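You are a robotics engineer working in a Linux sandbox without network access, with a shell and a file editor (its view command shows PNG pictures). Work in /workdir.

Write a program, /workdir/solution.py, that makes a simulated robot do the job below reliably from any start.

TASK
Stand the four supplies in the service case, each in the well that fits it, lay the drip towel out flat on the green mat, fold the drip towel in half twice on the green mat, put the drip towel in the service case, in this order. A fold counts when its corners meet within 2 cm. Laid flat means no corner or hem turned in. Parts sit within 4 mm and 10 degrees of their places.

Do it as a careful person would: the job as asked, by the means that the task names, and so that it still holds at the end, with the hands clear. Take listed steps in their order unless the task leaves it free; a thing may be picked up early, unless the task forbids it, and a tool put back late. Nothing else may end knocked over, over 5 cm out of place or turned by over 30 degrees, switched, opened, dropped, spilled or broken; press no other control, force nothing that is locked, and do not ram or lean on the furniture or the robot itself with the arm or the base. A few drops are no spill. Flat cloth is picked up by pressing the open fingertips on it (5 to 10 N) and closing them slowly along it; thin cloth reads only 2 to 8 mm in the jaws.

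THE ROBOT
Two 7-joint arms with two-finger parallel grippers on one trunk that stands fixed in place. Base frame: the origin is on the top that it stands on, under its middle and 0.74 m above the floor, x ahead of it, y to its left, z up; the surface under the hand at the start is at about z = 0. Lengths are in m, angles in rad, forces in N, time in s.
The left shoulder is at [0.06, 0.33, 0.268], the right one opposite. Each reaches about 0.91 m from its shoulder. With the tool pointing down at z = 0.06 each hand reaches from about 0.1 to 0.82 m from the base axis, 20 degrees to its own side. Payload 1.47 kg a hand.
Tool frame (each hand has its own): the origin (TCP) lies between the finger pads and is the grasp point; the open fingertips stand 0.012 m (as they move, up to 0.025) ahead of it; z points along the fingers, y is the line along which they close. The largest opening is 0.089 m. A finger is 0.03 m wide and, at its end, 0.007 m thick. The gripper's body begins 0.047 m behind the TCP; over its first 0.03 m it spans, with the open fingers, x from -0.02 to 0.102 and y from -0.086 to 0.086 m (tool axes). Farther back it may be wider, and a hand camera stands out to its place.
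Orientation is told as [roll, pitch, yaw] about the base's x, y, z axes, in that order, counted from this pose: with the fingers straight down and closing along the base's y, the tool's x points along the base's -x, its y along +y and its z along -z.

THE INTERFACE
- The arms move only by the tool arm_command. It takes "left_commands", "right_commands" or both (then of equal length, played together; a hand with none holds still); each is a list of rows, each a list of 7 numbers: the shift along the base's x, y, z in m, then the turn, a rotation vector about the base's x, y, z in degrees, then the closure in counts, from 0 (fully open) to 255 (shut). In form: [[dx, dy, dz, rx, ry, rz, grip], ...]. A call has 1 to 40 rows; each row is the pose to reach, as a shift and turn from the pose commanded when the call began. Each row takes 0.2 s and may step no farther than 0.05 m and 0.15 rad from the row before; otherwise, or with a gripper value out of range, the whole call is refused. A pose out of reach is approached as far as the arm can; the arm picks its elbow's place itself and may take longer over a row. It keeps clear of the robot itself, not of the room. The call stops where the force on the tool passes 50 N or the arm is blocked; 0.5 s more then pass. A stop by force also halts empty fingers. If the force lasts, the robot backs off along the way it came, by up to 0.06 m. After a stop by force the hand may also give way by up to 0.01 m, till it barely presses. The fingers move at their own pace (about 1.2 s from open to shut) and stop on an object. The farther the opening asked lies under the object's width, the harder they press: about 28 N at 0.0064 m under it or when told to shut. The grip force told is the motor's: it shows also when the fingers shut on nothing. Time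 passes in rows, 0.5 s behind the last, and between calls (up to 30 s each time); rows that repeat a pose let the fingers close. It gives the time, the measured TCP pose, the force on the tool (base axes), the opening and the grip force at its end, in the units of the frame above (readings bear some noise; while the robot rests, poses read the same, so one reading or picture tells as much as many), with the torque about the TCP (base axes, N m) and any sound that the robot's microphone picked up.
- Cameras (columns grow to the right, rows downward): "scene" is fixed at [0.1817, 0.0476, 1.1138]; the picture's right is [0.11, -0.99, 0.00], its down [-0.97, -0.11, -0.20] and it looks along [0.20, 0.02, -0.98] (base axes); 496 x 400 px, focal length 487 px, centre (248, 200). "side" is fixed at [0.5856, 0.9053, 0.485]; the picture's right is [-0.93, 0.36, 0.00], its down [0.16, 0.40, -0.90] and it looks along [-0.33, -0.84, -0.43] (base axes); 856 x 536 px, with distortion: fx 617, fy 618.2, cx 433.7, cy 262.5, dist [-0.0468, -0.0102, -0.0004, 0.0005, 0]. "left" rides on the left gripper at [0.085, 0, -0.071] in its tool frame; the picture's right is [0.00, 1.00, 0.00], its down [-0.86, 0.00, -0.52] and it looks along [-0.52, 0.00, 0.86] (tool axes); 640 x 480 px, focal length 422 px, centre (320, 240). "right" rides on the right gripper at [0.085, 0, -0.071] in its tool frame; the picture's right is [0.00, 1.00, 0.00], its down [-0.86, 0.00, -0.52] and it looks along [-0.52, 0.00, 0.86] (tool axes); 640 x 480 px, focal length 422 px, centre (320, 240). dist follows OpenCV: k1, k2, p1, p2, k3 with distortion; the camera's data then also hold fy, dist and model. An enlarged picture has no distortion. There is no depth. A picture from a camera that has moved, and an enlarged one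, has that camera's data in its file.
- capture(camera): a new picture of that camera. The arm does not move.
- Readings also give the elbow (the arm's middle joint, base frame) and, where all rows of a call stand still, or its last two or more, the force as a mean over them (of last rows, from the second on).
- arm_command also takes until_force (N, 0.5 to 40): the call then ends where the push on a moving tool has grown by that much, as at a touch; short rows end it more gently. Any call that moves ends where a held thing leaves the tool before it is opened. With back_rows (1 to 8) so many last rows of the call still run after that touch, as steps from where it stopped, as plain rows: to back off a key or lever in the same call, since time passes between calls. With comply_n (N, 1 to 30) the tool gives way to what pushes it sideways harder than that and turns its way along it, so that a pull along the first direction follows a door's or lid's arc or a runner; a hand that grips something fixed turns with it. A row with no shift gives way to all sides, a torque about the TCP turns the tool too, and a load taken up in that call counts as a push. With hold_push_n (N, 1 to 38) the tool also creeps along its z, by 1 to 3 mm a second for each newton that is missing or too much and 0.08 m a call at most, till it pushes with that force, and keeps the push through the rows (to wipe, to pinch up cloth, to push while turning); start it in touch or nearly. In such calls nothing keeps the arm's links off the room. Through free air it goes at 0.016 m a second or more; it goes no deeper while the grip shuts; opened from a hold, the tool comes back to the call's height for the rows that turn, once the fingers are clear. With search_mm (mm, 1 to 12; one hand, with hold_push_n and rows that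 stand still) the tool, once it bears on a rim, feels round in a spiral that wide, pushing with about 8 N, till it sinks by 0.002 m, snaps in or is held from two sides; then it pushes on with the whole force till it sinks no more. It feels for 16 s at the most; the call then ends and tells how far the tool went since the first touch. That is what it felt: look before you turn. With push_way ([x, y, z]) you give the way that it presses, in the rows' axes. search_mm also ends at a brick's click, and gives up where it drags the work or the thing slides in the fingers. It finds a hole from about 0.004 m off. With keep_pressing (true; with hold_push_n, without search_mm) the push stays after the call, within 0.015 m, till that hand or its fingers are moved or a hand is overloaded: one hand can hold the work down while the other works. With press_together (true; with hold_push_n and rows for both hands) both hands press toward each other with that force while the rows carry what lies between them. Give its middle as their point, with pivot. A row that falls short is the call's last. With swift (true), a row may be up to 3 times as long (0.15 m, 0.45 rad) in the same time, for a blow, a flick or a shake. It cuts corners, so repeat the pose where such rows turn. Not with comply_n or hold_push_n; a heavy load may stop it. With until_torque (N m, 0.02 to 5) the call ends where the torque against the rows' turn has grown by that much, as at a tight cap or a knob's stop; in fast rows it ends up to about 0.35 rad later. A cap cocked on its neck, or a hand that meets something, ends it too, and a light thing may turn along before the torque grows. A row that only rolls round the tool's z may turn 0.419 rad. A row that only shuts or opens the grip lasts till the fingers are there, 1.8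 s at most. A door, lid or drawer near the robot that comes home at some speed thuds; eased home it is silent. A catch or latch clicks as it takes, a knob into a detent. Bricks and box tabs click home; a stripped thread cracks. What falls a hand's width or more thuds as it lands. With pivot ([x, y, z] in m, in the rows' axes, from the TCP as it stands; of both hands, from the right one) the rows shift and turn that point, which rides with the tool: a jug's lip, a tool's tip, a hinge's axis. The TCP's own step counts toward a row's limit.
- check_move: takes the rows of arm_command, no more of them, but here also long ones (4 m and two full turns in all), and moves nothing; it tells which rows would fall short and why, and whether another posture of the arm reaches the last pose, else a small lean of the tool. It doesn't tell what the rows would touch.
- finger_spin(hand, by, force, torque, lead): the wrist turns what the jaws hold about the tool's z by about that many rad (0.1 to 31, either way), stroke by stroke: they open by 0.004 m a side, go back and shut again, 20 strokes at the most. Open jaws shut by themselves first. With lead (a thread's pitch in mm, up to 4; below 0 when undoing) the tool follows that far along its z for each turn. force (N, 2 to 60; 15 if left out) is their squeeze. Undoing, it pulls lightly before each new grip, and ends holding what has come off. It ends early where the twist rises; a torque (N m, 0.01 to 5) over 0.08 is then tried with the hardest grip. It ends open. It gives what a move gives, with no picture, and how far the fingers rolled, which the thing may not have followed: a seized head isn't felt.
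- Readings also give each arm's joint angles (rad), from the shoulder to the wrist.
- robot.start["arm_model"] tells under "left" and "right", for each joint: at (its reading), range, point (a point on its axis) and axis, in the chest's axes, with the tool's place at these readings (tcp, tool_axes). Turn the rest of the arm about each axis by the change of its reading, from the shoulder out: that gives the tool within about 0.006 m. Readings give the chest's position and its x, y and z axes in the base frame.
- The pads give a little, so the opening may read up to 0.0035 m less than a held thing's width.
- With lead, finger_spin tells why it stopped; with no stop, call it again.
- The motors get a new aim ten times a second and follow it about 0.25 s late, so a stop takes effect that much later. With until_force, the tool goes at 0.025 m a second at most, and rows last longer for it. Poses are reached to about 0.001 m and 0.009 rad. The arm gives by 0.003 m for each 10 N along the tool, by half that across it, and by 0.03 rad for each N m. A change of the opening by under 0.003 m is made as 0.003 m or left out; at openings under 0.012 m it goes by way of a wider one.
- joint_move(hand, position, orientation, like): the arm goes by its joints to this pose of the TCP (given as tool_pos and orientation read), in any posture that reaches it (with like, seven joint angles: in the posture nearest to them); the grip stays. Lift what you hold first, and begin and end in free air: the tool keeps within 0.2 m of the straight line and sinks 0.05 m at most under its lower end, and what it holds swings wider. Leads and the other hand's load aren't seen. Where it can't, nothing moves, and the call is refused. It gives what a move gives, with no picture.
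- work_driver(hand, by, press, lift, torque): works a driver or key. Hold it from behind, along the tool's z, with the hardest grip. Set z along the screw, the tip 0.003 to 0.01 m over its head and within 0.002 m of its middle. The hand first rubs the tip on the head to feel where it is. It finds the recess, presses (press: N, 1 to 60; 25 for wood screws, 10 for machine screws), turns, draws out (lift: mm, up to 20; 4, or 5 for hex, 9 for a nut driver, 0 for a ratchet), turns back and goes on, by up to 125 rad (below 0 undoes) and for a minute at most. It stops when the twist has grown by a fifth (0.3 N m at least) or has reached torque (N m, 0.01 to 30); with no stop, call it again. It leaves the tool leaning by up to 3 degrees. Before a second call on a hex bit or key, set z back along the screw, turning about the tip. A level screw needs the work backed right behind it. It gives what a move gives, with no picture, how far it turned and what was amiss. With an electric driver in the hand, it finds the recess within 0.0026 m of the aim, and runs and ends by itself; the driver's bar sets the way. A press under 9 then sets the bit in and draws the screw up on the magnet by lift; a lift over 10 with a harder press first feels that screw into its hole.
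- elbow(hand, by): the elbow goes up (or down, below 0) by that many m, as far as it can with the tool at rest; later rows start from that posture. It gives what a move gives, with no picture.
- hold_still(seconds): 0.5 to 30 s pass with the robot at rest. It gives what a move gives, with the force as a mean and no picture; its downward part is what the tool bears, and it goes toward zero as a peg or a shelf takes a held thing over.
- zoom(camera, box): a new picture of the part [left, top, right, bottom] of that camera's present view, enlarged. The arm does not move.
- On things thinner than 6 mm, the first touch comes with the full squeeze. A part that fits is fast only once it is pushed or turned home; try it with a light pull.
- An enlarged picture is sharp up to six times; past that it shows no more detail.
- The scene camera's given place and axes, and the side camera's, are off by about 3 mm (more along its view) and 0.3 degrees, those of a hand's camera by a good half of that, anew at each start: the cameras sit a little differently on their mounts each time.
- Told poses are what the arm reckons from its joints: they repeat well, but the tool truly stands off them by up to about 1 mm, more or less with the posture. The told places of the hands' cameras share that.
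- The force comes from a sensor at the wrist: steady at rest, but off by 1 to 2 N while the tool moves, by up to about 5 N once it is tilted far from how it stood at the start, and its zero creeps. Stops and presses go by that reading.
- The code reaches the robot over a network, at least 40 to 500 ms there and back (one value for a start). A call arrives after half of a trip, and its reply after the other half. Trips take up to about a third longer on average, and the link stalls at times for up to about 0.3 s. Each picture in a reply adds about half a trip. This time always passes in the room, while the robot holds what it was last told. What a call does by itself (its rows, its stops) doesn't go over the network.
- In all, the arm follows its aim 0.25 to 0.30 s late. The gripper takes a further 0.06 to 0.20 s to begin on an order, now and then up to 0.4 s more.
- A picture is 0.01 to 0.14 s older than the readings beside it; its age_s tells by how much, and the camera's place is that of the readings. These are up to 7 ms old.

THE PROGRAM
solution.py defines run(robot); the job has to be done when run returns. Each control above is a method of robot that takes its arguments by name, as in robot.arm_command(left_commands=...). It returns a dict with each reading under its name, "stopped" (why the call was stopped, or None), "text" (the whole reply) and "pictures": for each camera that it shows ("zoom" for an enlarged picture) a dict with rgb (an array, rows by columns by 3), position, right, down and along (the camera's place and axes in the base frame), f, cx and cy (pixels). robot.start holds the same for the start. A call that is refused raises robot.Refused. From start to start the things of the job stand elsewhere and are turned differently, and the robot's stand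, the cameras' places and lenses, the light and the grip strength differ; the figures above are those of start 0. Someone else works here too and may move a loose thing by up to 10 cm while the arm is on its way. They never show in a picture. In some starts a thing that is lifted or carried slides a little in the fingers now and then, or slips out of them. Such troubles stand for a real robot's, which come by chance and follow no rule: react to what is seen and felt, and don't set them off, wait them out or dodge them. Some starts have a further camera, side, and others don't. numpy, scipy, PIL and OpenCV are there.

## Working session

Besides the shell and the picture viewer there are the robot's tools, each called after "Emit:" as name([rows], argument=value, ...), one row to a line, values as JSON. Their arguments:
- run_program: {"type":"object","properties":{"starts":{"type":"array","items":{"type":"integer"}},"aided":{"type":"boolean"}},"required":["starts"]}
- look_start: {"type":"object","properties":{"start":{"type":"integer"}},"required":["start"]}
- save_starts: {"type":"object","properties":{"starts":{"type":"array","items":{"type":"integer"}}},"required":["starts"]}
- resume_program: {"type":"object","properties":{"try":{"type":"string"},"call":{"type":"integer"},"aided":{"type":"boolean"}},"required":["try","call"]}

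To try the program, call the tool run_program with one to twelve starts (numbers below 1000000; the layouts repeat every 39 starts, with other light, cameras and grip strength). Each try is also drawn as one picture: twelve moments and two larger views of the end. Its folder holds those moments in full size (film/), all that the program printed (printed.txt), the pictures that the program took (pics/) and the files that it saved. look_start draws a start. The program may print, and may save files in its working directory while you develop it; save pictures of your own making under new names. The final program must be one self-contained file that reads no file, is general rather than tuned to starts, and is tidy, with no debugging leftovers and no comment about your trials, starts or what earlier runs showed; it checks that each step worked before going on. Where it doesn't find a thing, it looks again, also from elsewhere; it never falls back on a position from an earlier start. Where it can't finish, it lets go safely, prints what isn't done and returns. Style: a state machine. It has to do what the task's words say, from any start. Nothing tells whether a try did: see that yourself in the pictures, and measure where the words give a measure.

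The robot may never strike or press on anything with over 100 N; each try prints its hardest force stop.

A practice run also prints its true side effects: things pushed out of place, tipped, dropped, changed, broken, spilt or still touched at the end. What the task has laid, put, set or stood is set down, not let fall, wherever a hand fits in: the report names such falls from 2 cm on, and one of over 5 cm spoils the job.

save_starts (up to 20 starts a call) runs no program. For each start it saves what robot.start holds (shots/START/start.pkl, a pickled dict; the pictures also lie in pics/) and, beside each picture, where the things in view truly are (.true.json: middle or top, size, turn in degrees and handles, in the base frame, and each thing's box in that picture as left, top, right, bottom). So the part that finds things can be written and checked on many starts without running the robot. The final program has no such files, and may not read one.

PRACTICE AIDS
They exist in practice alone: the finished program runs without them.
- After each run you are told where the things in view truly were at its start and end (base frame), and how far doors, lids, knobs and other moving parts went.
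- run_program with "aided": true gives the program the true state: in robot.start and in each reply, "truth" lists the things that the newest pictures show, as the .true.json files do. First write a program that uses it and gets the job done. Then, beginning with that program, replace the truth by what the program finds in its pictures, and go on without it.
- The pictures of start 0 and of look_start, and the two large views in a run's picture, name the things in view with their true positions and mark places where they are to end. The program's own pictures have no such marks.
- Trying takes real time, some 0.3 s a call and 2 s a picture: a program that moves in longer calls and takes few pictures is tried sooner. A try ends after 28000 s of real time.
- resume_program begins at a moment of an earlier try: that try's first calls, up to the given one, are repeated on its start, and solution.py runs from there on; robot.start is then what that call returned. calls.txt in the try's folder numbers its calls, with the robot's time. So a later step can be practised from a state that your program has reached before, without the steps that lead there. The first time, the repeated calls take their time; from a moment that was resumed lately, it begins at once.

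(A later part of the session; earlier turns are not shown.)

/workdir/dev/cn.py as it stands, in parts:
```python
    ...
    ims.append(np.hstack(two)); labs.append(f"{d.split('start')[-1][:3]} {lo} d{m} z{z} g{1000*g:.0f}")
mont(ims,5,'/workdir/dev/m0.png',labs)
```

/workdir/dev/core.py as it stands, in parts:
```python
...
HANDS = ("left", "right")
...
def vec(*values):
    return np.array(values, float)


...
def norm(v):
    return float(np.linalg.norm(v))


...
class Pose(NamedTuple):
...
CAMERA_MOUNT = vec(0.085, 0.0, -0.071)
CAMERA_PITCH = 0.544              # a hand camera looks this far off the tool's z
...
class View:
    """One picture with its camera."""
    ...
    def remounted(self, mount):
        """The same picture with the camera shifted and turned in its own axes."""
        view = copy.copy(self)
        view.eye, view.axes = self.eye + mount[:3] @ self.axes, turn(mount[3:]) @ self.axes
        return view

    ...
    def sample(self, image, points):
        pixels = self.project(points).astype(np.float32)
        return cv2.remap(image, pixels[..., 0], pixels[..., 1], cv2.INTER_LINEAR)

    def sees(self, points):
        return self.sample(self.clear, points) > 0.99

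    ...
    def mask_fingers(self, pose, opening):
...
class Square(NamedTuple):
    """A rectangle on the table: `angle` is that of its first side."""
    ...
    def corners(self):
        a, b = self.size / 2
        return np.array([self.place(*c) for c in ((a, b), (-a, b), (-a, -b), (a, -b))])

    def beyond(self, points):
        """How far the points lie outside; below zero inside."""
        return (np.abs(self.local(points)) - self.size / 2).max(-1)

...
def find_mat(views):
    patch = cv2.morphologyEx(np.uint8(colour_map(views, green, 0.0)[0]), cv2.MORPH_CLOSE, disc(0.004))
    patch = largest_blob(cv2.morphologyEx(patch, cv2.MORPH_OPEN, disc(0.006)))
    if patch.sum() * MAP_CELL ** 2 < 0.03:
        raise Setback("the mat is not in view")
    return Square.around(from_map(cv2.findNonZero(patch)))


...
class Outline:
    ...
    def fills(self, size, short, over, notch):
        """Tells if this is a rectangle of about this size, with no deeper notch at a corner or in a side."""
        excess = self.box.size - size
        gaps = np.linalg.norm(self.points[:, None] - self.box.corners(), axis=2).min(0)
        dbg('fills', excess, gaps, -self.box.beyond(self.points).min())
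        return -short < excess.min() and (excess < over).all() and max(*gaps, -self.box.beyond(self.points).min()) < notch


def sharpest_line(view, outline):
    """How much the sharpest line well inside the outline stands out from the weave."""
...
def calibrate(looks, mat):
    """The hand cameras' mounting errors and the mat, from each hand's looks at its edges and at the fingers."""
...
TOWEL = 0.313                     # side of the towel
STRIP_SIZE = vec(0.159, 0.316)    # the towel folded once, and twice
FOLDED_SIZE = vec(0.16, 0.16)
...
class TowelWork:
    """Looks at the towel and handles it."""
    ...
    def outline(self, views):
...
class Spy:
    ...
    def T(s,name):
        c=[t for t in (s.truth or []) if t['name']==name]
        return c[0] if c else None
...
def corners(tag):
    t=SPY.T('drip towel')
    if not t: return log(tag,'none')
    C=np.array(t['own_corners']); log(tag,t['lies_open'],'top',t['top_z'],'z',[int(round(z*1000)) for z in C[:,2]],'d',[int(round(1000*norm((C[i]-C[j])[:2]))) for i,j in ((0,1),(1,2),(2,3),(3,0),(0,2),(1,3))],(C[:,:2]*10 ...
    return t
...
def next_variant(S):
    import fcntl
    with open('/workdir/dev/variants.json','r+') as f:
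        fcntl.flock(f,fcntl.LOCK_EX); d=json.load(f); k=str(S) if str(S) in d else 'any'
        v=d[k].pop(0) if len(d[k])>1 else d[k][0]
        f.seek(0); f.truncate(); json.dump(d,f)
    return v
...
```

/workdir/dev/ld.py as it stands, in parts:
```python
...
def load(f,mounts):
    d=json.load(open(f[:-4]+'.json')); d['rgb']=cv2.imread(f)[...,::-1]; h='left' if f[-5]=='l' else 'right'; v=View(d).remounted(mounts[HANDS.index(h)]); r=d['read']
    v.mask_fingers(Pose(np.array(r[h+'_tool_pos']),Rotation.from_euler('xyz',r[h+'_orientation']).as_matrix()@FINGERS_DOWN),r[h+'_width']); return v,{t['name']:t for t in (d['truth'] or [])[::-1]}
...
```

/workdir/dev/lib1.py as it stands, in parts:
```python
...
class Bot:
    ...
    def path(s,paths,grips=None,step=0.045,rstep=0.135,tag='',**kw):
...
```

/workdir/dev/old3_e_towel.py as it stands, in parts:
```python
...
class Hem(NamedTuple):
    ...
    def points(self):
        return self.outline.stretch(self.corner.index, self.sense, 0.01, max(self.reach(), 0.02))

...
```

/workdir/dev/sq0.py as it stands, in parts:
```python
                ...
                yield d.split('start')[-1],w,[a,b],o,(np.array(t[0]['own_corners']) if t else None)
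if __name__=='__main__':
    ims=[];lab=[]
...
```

```bash
cd /workdir; cat > dev/rp.py <<'E'
"""replay inspections of an unaided run: rp.py RUNDIR -> montage + metrics"""
import sys,glob,re,json,os,pickle
sys.path.insert(0,'/workdir/dev')
import core
from core import *
core.log=lambda *a:None
def view_of(f,mount=None):
    d=json.load(open(f[:-4]+'.json')); d['rgb']=cv2.imread(f)[...,::-1]; v=View(d)
    s,c=np.sin(CAMERA_PITCH),np.cos(CAMERA_PITCH)
    A=np.array([[0,1,0],[-c,0,-s],[-s,0,c]]); R=Rotation.from_matrix(v.axes.T@A).as_matrix(); pose=Pose(v.eye-R@CAMERA_MOUNT,R)
    if mount is not None: v=v.remounted(mount)
    v.mask_fingers(pose,0.0887); return v
class FB:
    def __init__(s): s.obstacles={}
def setup(d):
    fs=sorted((int(os.path.basename(f).split('_')[0]),f) for f in glob.glob(d+'/pics/*.png') if f.endswith(('left.png','right.png')))
    fs=[x for x in fs if x[0]>0]
    cache=d+'/cal.pkl'
    if os.path.exists(cache): mounts,mat=pickle.load(open(cache,'rb'))
    else:
        looks={h:[view_of(f) for n,f in fs[:6] if f.endswith(h+'.png')] for h in HANDS}
        mounts,mat=calibrate(looks,find_mat([looks[h][0] for h in HANDS])); pickle.dump((mounts,tuple(mat)),open(cache,'wb'))
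    mat=Square(*mat); w=TowelWork(FB()); w.mat=mat
    fs=fs[6:]; ev=[]; i=0
    while i<len(fs):
        if i+1<len(fs) and fs[i+1][0]==fs[i][0]+1 and fs[i+1][1].endswith('right.png'): ev.append((fs[i][0],[fs[i][1],fs[i+1][1]])); i+=2
        else: ev.append((fs[i][0],[fs[i][1]])); i+=1
    first=[k for k,e in enumerate(ev) if len(e[1])==2][0]
    return w,mounts,ev[first:]
def views_of(files,mounts): return [view_of(f,mounts['left' if f.endswith('left.png') else 'right']) for f in files]
def topview(vs,c,r=0.22,cell=0.0018):
    g=np.arange(r,-r,-cell); P=np.dstack([c[0]+g[:,None]+0*g,c[1]+g+0*g[:,None],np.full((len(g),len(g)),0.003)])
    acc=np.zeros(P.shape,np.float32); wt=np.zeros(P.shape[:2],np.float32)
    for v in vs: k=v.sees(P); acc+=v.sample(v.rgb,P)*k[...,None]; wt+=k
    return np.ascontiguousarray((acc/np.maximum(wt,1)[...,None]).astype(np.uint8)[...,::-1])
def metrics(o):
    gaps=np.linalg.norm(o.points[:,None]-o.box.corners(),axis=2).min(0)
    return o.area/TOWEL**2,o.box.size*1000,gaps*1000,-o.box.beyond(o.points).min()*1000
if __name__=='__main__':
    d=sys.argv[1]; w,mounts,ev=setup(d); ims=[]; folds=None; lines=[]
    for n,files in ev:
        vs=views_of(files,mounts)
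        try: o,whole=w.outline(vs)
        except Setback: o=None
        if len(files)==1:
            if o is None or not whole or abs(o.area/TOWEL**2-0.27)>0.06 or w.mat.beyond(o.centre)<0: continue
            a,s,g,dn=metrics(o); t=f'CASE {s.round()} g{g.round()} d{dn:.0f} L{sharpest_line(vs[0],o):.1f}'; lab='case'; folds=None
            im=topview(vs,o.centre,0.11,0.0009)
        elif o is None: t='none'; lab='none'; im=topview(vs,w.mat.centre)
        else:
            a,s,g,dn=metrics(o); off=w.mat.beyond(o.points).max(); on=off<0.008
            if on and a>0.967 and o.fills(vec(TOWEL,TOWEL),0.006,0.014,0.0165): folds=0
            elif on and folds in(0,1) and o.fills(STRIP_SIZE,0.006,0.008,0.019): folds=1
            elif on and folds in(1,2) and o.fills(FOLDED_SIZE,0.008,(0.008,0.0125),0.0138): folds=2
            else: folds=None
            t=f'{a:.3f} {s.round()} g{g.round()} d{dn:.0f} off{off*1000:.0f} -> {folds}'; lab=f'{a:.2f} {folds if folds is not None else ""}'
            im=topview(vs,w.mat.centre) if a>0.3 or w.mat.beyond(o.centre)>0 else topview(vs,o.centre,0.11,0.0009)
        im=cv2.resize(im,(244,244)); cv2.putText(im,f'{n} {lab}',(3,16),0,0.55,(0,0,255),2); ims.append(im); lines.append(f'{n}: {t}')
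    if len(sys.argv)>2: print('\n'.join(lines))
    open(d+'/rp.txt','w').write('\n'.join(lines)+'\n')
    for k in range(0,len(ims),40):
        part=ims[k:k+40]; part+=[0*ims[0]]*(-len(part)%8)
        cv2.imwrite(f'{d}/rp{k//40}.png',np.vstack([np.hstack(part[i:i+8]) for i in range(0,len(part),8)]))
E
(python3 dev/rp.py runs/045_start965774 v > /tmp/a.txt &  python3 dev/rp.py runs/045_start153782 v > /tmp/b.txt; wait); cat /tmp/a.txt
```

```text
149: 0.233 [150. 241.] g[42. 35. 39. 57.] d54 off218 -> None
169: 0.546 [314. 253.] g[78. 52. 64. 14.] d60 off-47 -> None
188: 0.678 [308. 282.] g[57. 61. 57.  5.] d54 off-9 -> None
214: 0.909 [320. 312.] g[10.  2. 82.  6.] d60 off-9 -> None
239: 0.983 [316. 321.] g[ 7.  3. 11.  6.] d11 off-13 -> 0
257: 0.497 [160. 315.] g[3. 6. 3. 6.] d6 off-25 -> 1
279: 0.258 [163. 167.] g[ 7.  6. 10.  9.] d7 off-34 -> 2
297: CASE [164. 167.] g[ 5.  4. 12.  4.] d9 L48.7
301: CASE [163. 168.] g[ 4.  5. 11.  4.] d9 L48.5
305: 0.257 [160. 164.] g[5. 4. 9. 3.] d8 off195 -> None
310: CASE [164. 166.] g[ 5.  4. 12.  4.] d9 L51.7
326: 0.376 [188. 269.] g[25.  7. 51. 62.] d52 off-19 -> None
344: 0.700 [321. 276.] g[59. 66. 10.  6.] d53 off-2 -> None
368: 0.868 [314. 309.] g[22. 78.  8.  7.] d58 off-28 -> None
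392: 0.983 [318. 315.] g[ 9.  7. 15.  3.] d13 off-15 -> 0
409: 0.501 [160. 320.] g[6. 5. 7. 6.] d6 off-21 -> 1
429: 0.283 [186. 172.] g[34. 15. 12. 20.] d28 off-14 -> None
446: 0.420 [410. 160.] g[87. 87. 31. 25.] d68 off12 -> None
463: 0.426 [393. 152.] g[77. 55. 43.  2.] d56 off13 -> None
481: 0.962 [313. 318.] g[ 2. 13.  2. 24.] d22 off-11 -> None
503: 0.948 [315. 318.] g[ 8.  2. 65.  4.] d45 off-7 -> None
525: 0.958 [318. 316.] g[ 9.  1. 25.  3.] d23 off-16 -> None
546: 0.959 [313. 318.] g[ 6.  4.  2. 10.] d13 off-9 -> None
568: 0.977 [315. 316.] g[ 2. 22.  3.  7.] d16 off1 -> None
590: 0.979 [319. 318.] g[15.  1. 10.  3.] d14 off-18 -> 0
612: 0.990 [319. 316.] g[ 3. 12.  1.  8.] d8 off-13 -> 0
629: 0.502 [160. 320.] g[4. 5. 5. 6.] d5 off-21 -> 1
654: 0.257 [168. 161.] g[8. 7. 9. 9.] d6 off-34 -> 2
676: CASE [165. 167.] g[ 7. 10.  3.  5.] d7 L10.4
680: 0.261 [162. 166.] g[ 4. 11.  8.  3.] d8 off199 -> None
684: CASE [162. 167.] g[ 7. 10.  3.  4.] d7 L9.7
701: 0.278 [270. 151.] g[63. 48. 47. 38.] d51 off-33 -> None
717: 0.301 [288. 156.] g[43. 59. 43. 31.] d42 off-54 -> None
734: 0.463 [307. 167.] g[ 6. 27. 28.  2.] d29 off-45 -> None
752: 0.463 [311. 168.] g[ 4. 26. 35. 10.] d27 off-43 -> None
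769: 0.659 [263. 310.] g[34. 76. 76.  4.] d57 off-36 -> None
791: 0.974 [314. 315.] g[ 6. 23.  3. 11.] d17 off-10 -> None
813: 0.935 [314. 316.] g[17.  2. 65.  3.] d47 off5 -> None
836: 0.746 [311. 271.] g[22.  2. 17. 21.] d29 off-5 -> None
857: 0.942 [317. 316.] g[15.  2. 60.  3.] d43 off5 -> None
879: 0.986 [316. 316.] g[ 4. 13.  7.  8.] d11 off-27 -> 0
895: 0.498 [159. 318.] g[4. 5. 4. 5.] d5 off-22 -> 1
919: 0.289 [182. 189.] g[ 2. 24. 28. 25.] d24 off-11 -> None
935: 0.322 [249. 181.] g[43. 55. 48. 25.] d41 off-29 -> None
951: 0.458 [394. 189.] g[101.  95.  38.  28.] d76 off2 -> None
969: 0.861 [298. 316.] g[ 2. 38.  8. 25.] d29 off0 -> None
990: 0.974 [319. 314.] g[ 4.  3. 28.  2.] d19 off-18 -> None
1006: 0.969 [314. 315.] g[ 6. 11. 26.  3.] d19 off-13 -> None
1029: 0.858 [288. 318.] g[30.  6. 30.  3.] d24 off-25 -> None
1050: 0.976 [318. 316.] g[ 4. 19.  2. 12.] d13 off-8 -> None
1072: 0.904 [315. 317.] g[26.  2. 54.  4.] d49 off6 -> None
1093: 0.984 [315. 323.] g[ 4. 23.  3. 16.] d16 off-7 -> None
1115: 0.974 [319. 315.] g[24.  2. 28.  4.] d20 off-28 -> None
1136: 0.969 [315. 323.] g[ 3. 22.  3. 20.] d16 off-9 -> None
1157: 0.951 [315. 315.] g[24.  1. 47.  3.] d34 off-12 -> None
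1179: 0.970 [309. 318.] g[ 2. 18.  5. 11.] d12 off-6 -> None
1200: 0.959 [316. 315.] g[24.  1. 49.  3.] d34 off-19 -> None
1221: 0.979 [318. 322.] g[ 4. 21.  2. 15.] d18 off-6 -> None
1243: 0.883 [291. 314.] g[ 4. 11.  8.  9.] d19 off-25 -> None
1264: 0.965 [320. 318.] g[22.  2. 15.  1.] d20 off-22 -> None
1286: 0.986 [318. 315.] g[ 3. 11.  3.  9.] d9 off-22 -> 0
1302: 0.501 [159. 320.] g[6. 6. 6. 4.] d5 off-18 -> 1
1321: 0.274 [180. 180.] g[32. 27.  9. 17.] d28 off-9 -> None
1337: 0.352 [293. 167.] g[57. 61. 44. 55.] d46 off-34 -> None
1354: 0.503 [316. 168.] g[ 3.  9. 25.  5.] d21 off-21 -> None
1371: 0.502 [168. 320.] g[ 5. 10.  9. 20.] d18 off-13 -> None
```

View /workdir/runs/045_start965774/rp0.png

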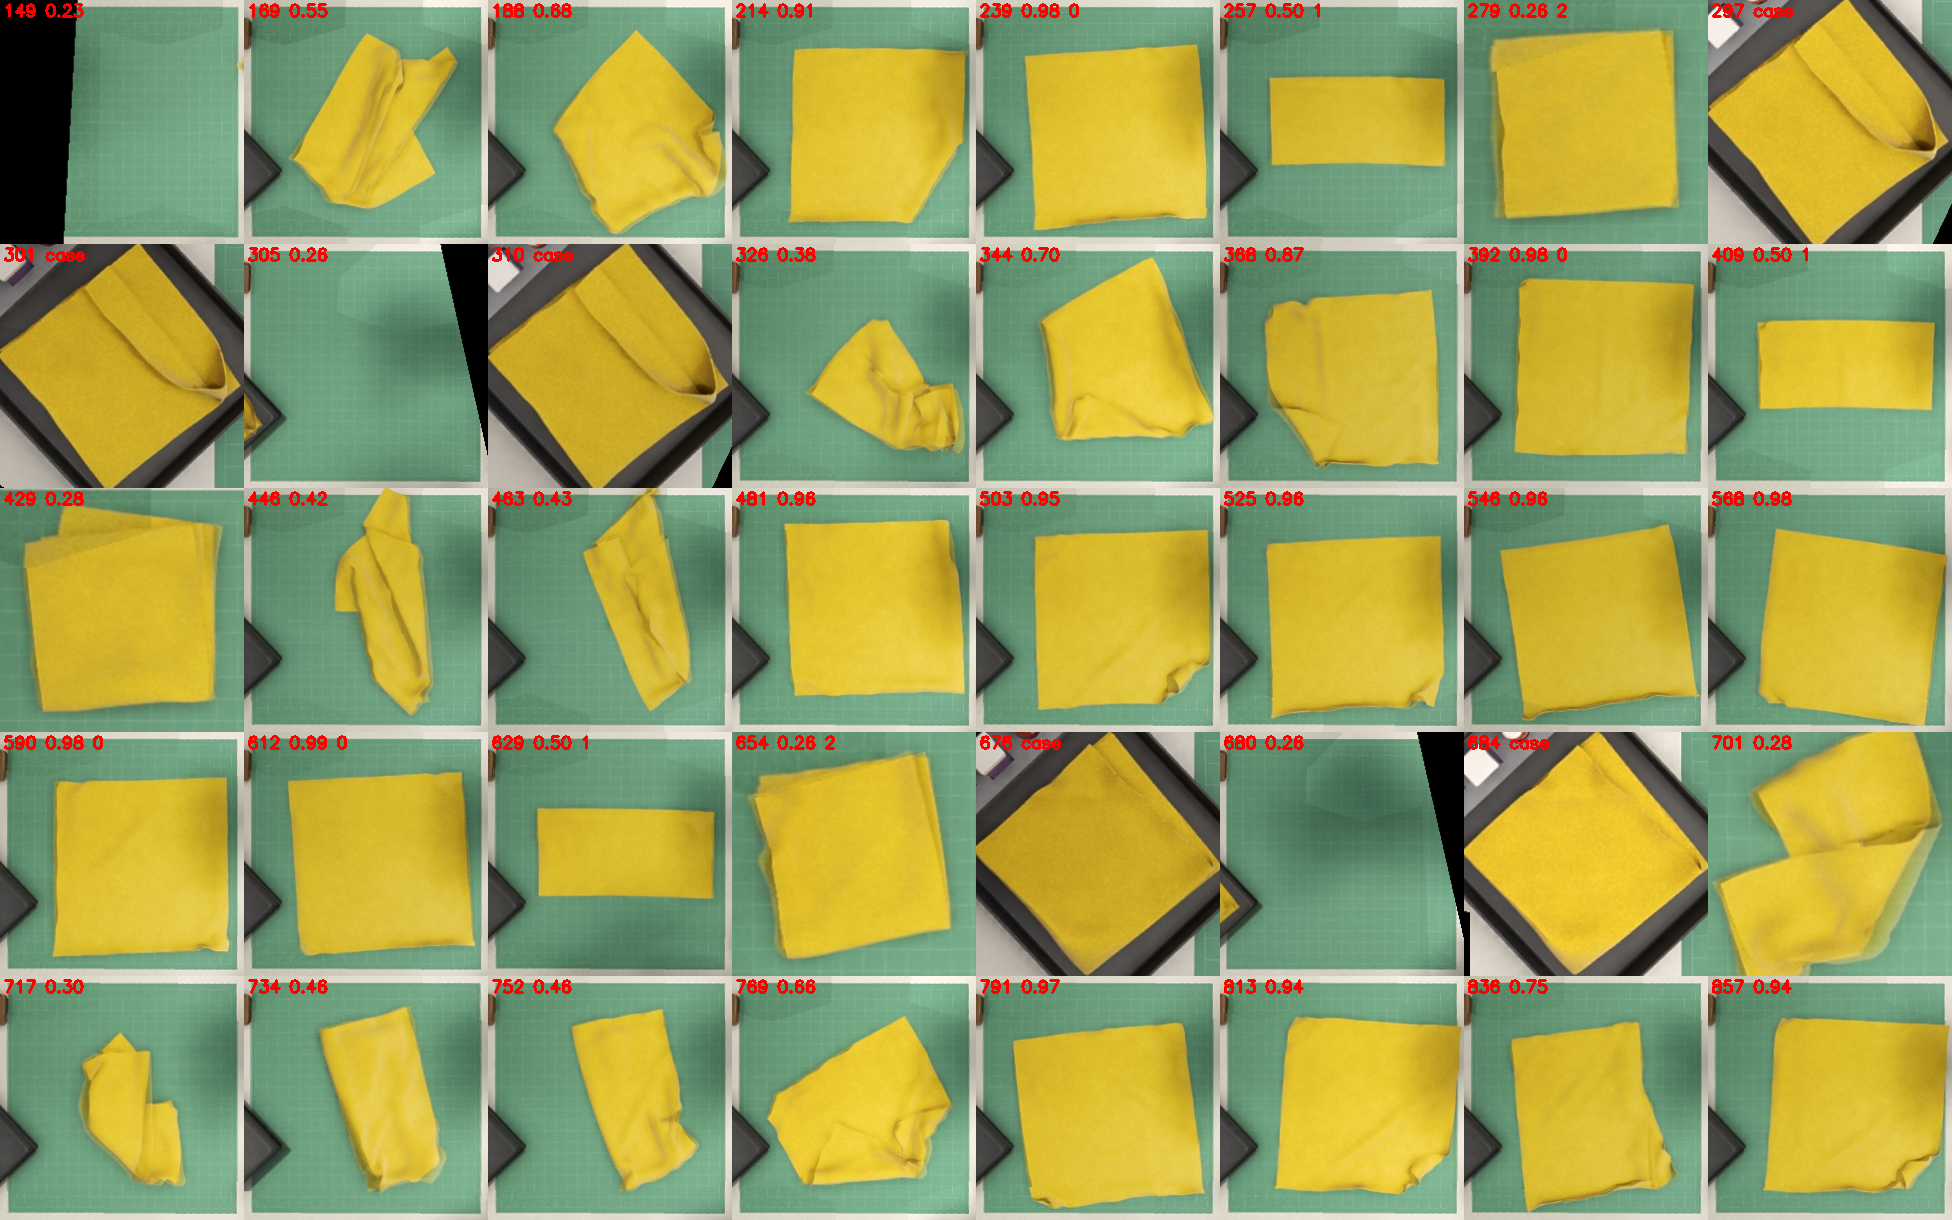

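```bash
cat /tmp/b.txt
```

```text
163: 0.265 [244. 153.] g[26. 57.  8. 34.] d77 off236 -> None
181: 0.426 [329. 182.] g[27. 70. 68. 55.] d52 off34 -> None
203: 0.386 [162. 264.] g[10. 13. 16. 20.] d29 off1 -> None
221: 0.498 [290. 276.] g[ 80.   6.  12. 114.] d83 off48 -> None
244: 0.960 [318. 315.] g[ 8.  5. 54.  5.] d38 off-6 -> None
267: 0.833 [273. 325.] g[ 4. 29.  3. 18.] d21 off-15 -> None
290: 0.992 [316. 317.] g[11.  3.  9.  3.] d8 off-1 -> 0
307: 0.495 [157. 317.] g[ 5. 11.  4.  3.] d8 off-18 -> 1
329: 0.262 [168. 168.] g[10. 12. 12.  2.] d9 off-31 -> None
347: 0.264 [171. 170.] g[18. 14. 11. 17.] d14 off-24 -> None
364: 0.512 [327. 172.] g[ 8.  8. 24. 26.] d22 off-20 -> None
389: 0.442 [403. 162.] g[22. 68. 32. 90.] d64 off15 -> None
412: 0.823 [314. 283.] g[18. 20. 12.  7.] d25 off-21 -> None
435: 0.892 [317. 310.] g[34.  8.  3.  4.] d38 off-6 -> None
457: 0.975 [315. 315.] g[ 4.  5. 11.  4.] d10 off-13 -> 0
474: 0.498 [159. 318.] g[5. 5. 6. 4.] d5 off-15 -> 1
495: 0.257 [164. 164.] g[ 7.  6. 11.  4.] d9 off-34 -> 2
513: 0.261 [166. 171.] g[17. 14. 12. 10.] d15 off-40 -> None
531: 0.355 [403. 151.] g[67. 33. 80. 41.] d68 off4 -> None
548: 0.358 [164. 340.] g[ 2. 61. 31. 80.] d61 off-5 -> None
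564: 0.556 [366. 214.] g[42. 93.  4. 64.] d75 off-29 -> None
584: 0.553 [306. 234.] g[27. 35. 63. 27.] d52 off-41 -> None
602: 0.757 [315. 265.] g[ 8.  7. 29.  9.] d30 off-33 -> None
611: 0.752 [316. 263.] g[ 7.  7. 28.  9.] d31 off-33 -> None
634: 0.938 [315. 314.] g[28.  5.  2. 10.] d20 off-10 -> None
660: 0.947 [314. 316.] g[24.  2. 12.  5.] d17 off-21 -> None
681: 0.918 [314. 318.] g[48.  5.  1. 11.] d39 off20 -> None
703: 0.712 [329. 247.] g[12. 42.  1. 19.] d31 off-35 -> None
726: 0.743 [311. 279.] g[19. 57.  2.  5.] d51 off-22 -> None
747: 0.935 [313. 315.] g[13.  2. 19.  5.] d22 off-2 -> None
769: 0.955 [313. 313.] g[ 5. 15.  8.  6.] d16 off-20 -> None
792: 0.942 [315. 317.] g[ 4.  7.  5. 31.] d22 off-9 -> None
814: 0.959 [314. 311.] g[ 2.  4. 17.  4.] d13 off-7 -> None
836: 0.945 [313. 314.] g[ 3.  3.  5. 21.] d14 off11 -> None
857: 0.934 [314. 312.] g[ 5.  4. 26.  2.] d19 off53 -> None
880: 0.957 [316. 313.] g[ 6.  3. 21.  4.] d16 off2 -> None
902: 0.968 [315. 316.] g[10.  3.  5. 21.] d16 off-9 -> None
925: 0.866 [301. 312.] g[ 6. 16. 16. 13.] d22 off5 -> None
947: 0.949 [314. 316.] g[13.  8.  4.  2.] d13 off-10 -> None
970: 0.942 [315. 314.] g[ 5.  5. 16.  5.] d17 off-1 -> None
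992: 0.848 [313. 320.] g[17. 14. 30. 24.] d42 off11 -> None
1014: 0.817 [304. 291.] g[ 3. 51.  8.  2.] d41 off12 -> None
1035: 0.969 [319. 313.] g[ 5.  2.  6. 10.] d13 off-22 -> 0
1051: 0.500 [168. 330.] g[16. 10. 16. 22.] d19 off-9 -> None
1073: 0.557 [264. 309.] g[123.   5.   4.  90.] d93 off5 -> None
1090: 0.912 [314. 311.] g[12.  4. 37.  4.] d31 off-19 -> None
1109: 0.872 [281. 314.] g[ 5. 11.  5.  6.] d8 off-20 -> None
1131: 0.970 [317. 311.] g[ 5. 11.  4.  7.] d11 off-25 -> 0
1147: 0.493 [160. 315.] g[7. 6. 5. 7.] d6 off-18 -> 1
1167: 0.256 [165. 161.] g[5. 9. 9. 2.] d7 off-28 -> 2
1184: CASE [165. 173.] g[11. 13.  5.  4.] d11 L17.3
1188: CASE [165. 172.] g[11. 12.  5.  4.] d10 L19.4
1192: 0.258 [166. 162.] g[ 7. 10.  6.  4.] d7 off211 -> None
1196: CASE [166. 173.] g[13. 13.  6.  5.] d12 L17.0
1212: 0.328 [300. 145.] g[50. 23. 50. 21.] d41 off-42 -> None
1230: 0.437 [354. 163.] g[24. 74. 26. 25.] d60 off-35 -> None
1246: 0.426 [192. 320.] g[22. 51. 95. 10.] d71 off-0 -> None
1263: 0.688 [275. 306.] g[ 5. 86. 72. 11.] d61 off-4 -> None
1285: 0.760 [316. 268.] g[19.  6. 32. 12.] d31 off-7 -> None
1307: 0.930 [314. 313.] g[10.  8. 60.  3.] d43 off22 -> None
1329: 0.963 [314. 312.] g[ 2. 17.  4.  6.] d19 off-15 -> None
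```

```bash
cd /workdir; ls -d runs/045_* | grep -v -e 965774 -e 153782 | xargs -P2 -I{} python3 dev/rp.py {}; for d in runs/045_*; do echo "== $d"; python3 - "$d" <<'E'
import sys,re
out=[]
for l in open(sys.argv[1]+'/rp.txt'):
    n,t=l.strip().split(': ',1)
    if t.startswith('CASE'): out.append('C'+t.split('L')[-1])
    elif t=='none': out.append('none')
    else:
        f=t.split('-> ')[1]; out.append(t.split()[0][1:4] if f=='None' else {'0':'FLAT','1':'STRIP','2':'QUART'}[f])
print(' '.join(out))
E
done
```

```text
== runs/045_start153782
.26 .42 .38 .49 .96 .83 FLAT STRIP .26 .26 .51 .44 .82 .89 FLAT STRIP QUART .26 .35 .35 .55 .55 .75 .75 .93 .94 .91 .71 .74 .93 .95 .94 .95 .94 .93 .95 .96 .86 .94 .94 .84 .81 FLAT .50 .55 .91 .87 FLAT STRIP QUART C17.3 C19.4 .25 C17.0 .32 .43 .42 .68 .76 .93 .96
== runs/045_start158839
.26 .32 .42 .66 FLAT STRIP QUART C1.9 C2.2
== runs/045_start444094
.25 .32 .54 .61 .77 .92 FLAT STRIP QUART C1.8 C1.8
== runs/045_start447980
.25 .46 .95 .76 .55 .87 .95 FLAT STRIP QUART C2.0 C1.9
== runs/045_start458817
.25 .55 .78 FLAT STRIP QUART C1.9
== runs/045_start533249
.25 .50 .71 .90 .98 .99 .99 .99 FLAT STRIP .37 .34 .33 .24 .32 .26 .37 .50 .20 .40 .51 .85 .95 .94 .96 .94 .95 .95 FLAT .49 .45 .44 .39 .45 .52 .73 .97 .97 .97 .97 .97 FLAT STRIP QUART C2.1
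== runs/045_start564736
.25 .29 .61 .94 .98 .99 .98 FLAT STRIP QUART C1.9 C1.8
== runs/045_start66124
.23 .27 .44 .63 .96 FLAT STRIP QUART .26 .48 .52 .72 FLAT STRIP .26 .26 .35 .33 .49 .47 .48 .43 .42 .46 .56 .83 FLAT STRIP QUART C6.5 .27 C10.0 none .16 .27 .40 .42 .35 .49 .97 .96 FLAT STRIP QUART C2.2
== runs/045_start717132
.26 .43 .74 FLAT STRIP QUART C1.9 C1.7
== runs/045_start883353
.25 .60 FLAT STRIP QUART C1.8 C2.0
== runs/045_start932505
.22 .67 FLAT STRIP .26 .25 .36 .48 .50 FLAT STRIP QUART C1.9 C2.0
== runs/045_start965774
.23 .54 .67 .90 FLAT STRIP QUART C48.7 C48.5 .25 C51.7 .37 .70 .86 FLAT STRIP .28 .42 .42 .96 .94 .95 .95 .97 FLAT FLAT STRIP QUART C10.4 .26 C9.7 .27 .30 .46 .46 .65 .97 .93 .74 .94 FLAT STRIP .28 .32 .45 .86 .97 .96 .85 .97 .90 .98 .97 .96 .95 .97 .95 .97 .88 .96 FLAT STRIP .27 .35 .50 .50
```

View /workdir/runs/045_start153782/rp0.png

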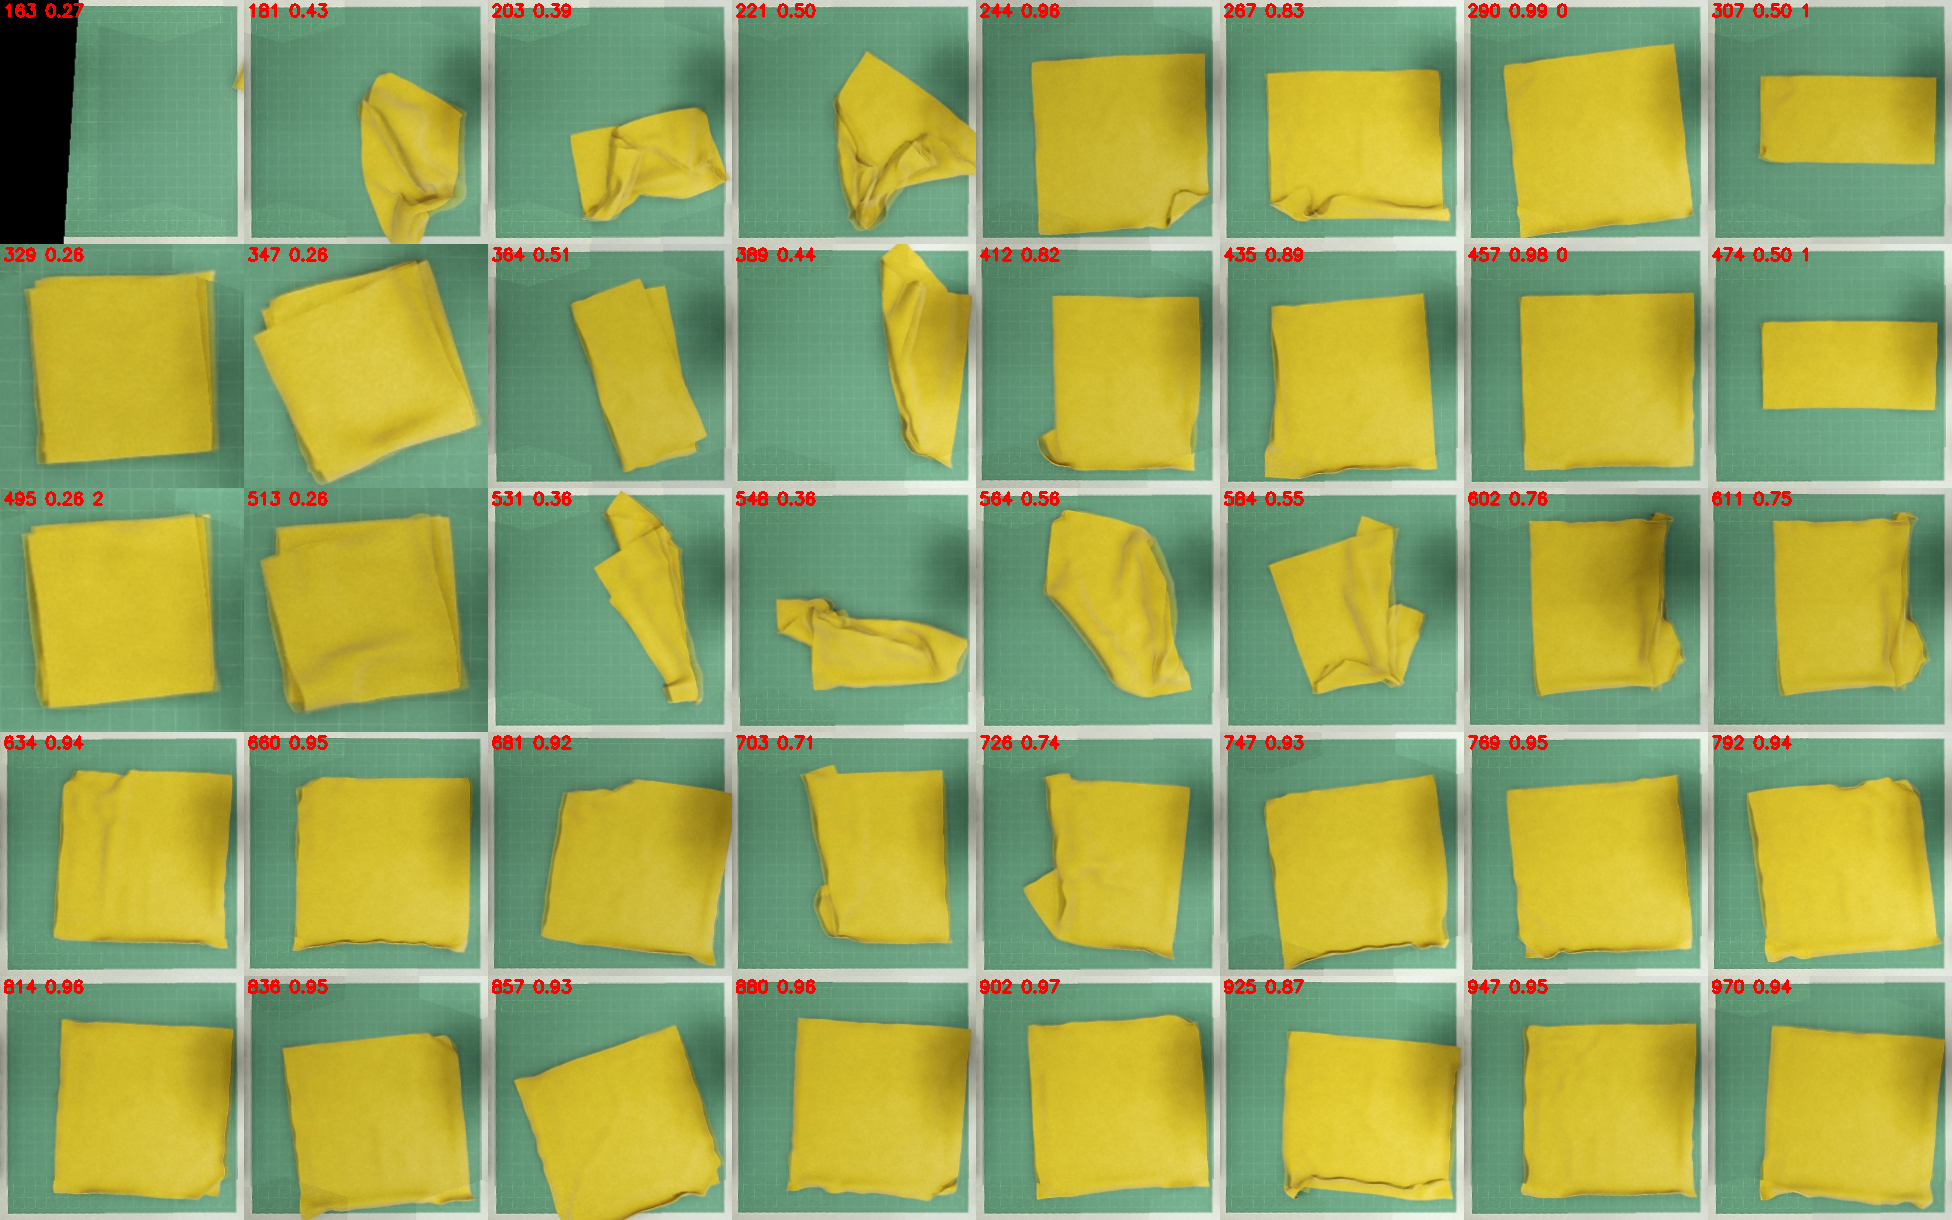

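```bash
cd /workdir; cat > dev/cs.py <<'E'
import sys; sys.path.insert(0,'/workdir/dev')
from rp import *
ims=[]
for a in sys.argv[1:]:
    S,n=a.split(':'); d=f'/workdir/runs/{S if "_" in S else "045_start"+S}'; w,mounts,ev=setup(d); files=dict(ev)[int(n)]
    vs=views_of(files,mounts); o,_=w.outline(vs); im=topview(vs[:1],o.centre,0.14,0.00058); im=cv2.resize(im,(480,480)); cv2.putText(im,a,(3,18),0,0.6,(0,0,255),2); ims.append(im)
ims+=[0*ims[0]]*(-len(ims)%4)
cv2.imwrite('/workdir/dev/m0.png',np.vstack([np.hstack(ims[i:i+4]) for i in range(0,len(ims),4)]))
E
cat runs/045_start66124/rp.txt | grep -n -e CASE -e '-> 2' -A1 | head -30; grep -e CASE runs/045_start533249/rp.txt;  grep -B1 -A1 -e '-> 1' runs/045_start{66124,932505,533249}/rp.txt
```

```text
8:287: 0.259 [164. 164.] g[ 2. 10.  6.  5.] d7 off-32 -> 2
9-306: 0.264 [164. 172.] g[ 5.  6. 15. 17.] d15 off-35 -> None
--
29:679: 0.261 [165. 166.] g[2. 9. 9. 7.] d6 off-30 -> 2
30:701: CASE [182. 171.] g[ 9. 20. 24. 11.] d22 L6.5
31-706: 0.279 [182. 167.] g[10. 18. 22.  9.] d20 off205 -> None
32:710: CASE [183. 170.] g[11. 16. 22. 13.] d21 L10.0
33-718: none
--
44:904: 0.259 [166. 160.] g[7. 7. 7. 6.] d6 off-33 -> 2
45:926: CASE [164. 169.] g[7. 7. 4. 8.] d6 L2.2
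1032: CASE [168. 168.] g[5. 7. 6. 8.] d7 L2.1
runs/045_start66124/rp.txt-249: 0.991 [318. 315.] g[4. 2. 7. 6.] d5 off-21 -> 0
runs/045_start66124/rp.txt:266: 0.498 [159. 317.] g[3. 6. 4. 4.] d5 off-37 -> 1
runs/045_start66124/rp.txt-287: 0.259 [164. 164.] g[ 2. 10.  6.  5.] d7 off-32 -> 2
--
runs/045_start66124/rp.txt-392: 0.978 [317. 313.] g[ 4.  3. 10.  4.] d9 off-8 -> 0
runs/045_start66124/rp.txt:409: 0.499 [162. 316.] g[6. 4. 7. 6.] d6 off-34 -> 1
runs/045_start66124/rp.txt-430: 0.267 [175. 173.] g[ 7. 12. 26. 21.] d18 off-27 -> None
--
runs/045_start66124/rp.txt-642: 0.993 [318. 316.] g[ 3.  8.  4. 15.] d10 off-26 -> 0
runs/045_start66124/rp.txt:659: 0.502 [160. 318.] g[ 4.  4. 11.  6.] d8 off-33 -> 1
runs/045_start66124/rp.txt-679: 0.261 [165. 166.] g[2. 9. 9. 7.] d6 off-30 -> 2
--
runs/045_start66124/rp.txt-867: 0.981 [316. 317.] g[6. 7. 5. 6.] d14 off-19 -> 0
runs/045_start66124/rp.txt:884: 0.498 [159. 319.] g[ 7. 13.  8.  4.] d10 off-34 -> 1
runs/045_start66124/rp.txt-904: 0.259 [166. 160.] g[7. 7. 7. 6.] d6 off-33 -> 2
--
runs/045_start932505/rp.txt-192: 0.969 [314. 316.] g[ 8.  2. 10.  2.] d10 off1 -> 0
runs/045_start932505/rp.txt:210: 0.499 [161. 319.] g[ 6.  5. 10.  4.] d9 off-36 -> 1
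runs/045_start932505/rp.txt-234: 0.263 [166. 172.] g[ 3. 16.  7.  7.] d14 off-28 -> None
--
runs/045_start932505/rp.txt-344: 0.989 [318. 317.] g[ 7.  7.  2. 13.] d8 off4 -> 0
runs/045_start932505/rp.txt:361: 0.500 [160. 318.] g[ 7.  4. 11.  8.] d8 off-35 -> 1
runs/045_start932505/rp.txt-382: 0.257 [164. 166.] g[ 2. 13.  5.  5.] d10 off-31 -> 2
--
runs/045_start533249/rp.txt-330: 0.996 [319. 320.] g[ 7.  2. 16.  3.] d16 off-8 -> 0
runs/045_start533249/rp.txt:347: 0.508 [161. 318.] g[5. 4. 5. 5.] d4 off-15 -> 1
runs/045_start533249/rp.txt-376: 0.378 [173. 260.] g[17. 16. 32. 21.] d27 off-50 -> None
--
runs/045_start533249/rp.txt-974: 0.987 [317. 315.] g[10.  9.  7.  7.] d8 off3 -> 0
runs/045_start533249/rp.txt:990: 0.500 [162. 317.] g[ 7.  4. 11. 10.] d9 off-18 -> 1
runs/045_start533249/rp.txt-1010: 0.262 [163. 168.] g[ 2. 11.  8.  8.] d8 off-35 -> 2
```

```bash
cd /workdir; python3 dev/cs.py 965774:279 965774:297 965774:654 965774:676 153782:1167 153782:1184 66124:679 66124:701 153782:495 153782:513 66124:287 66124:306
```

```text
(no output)
```

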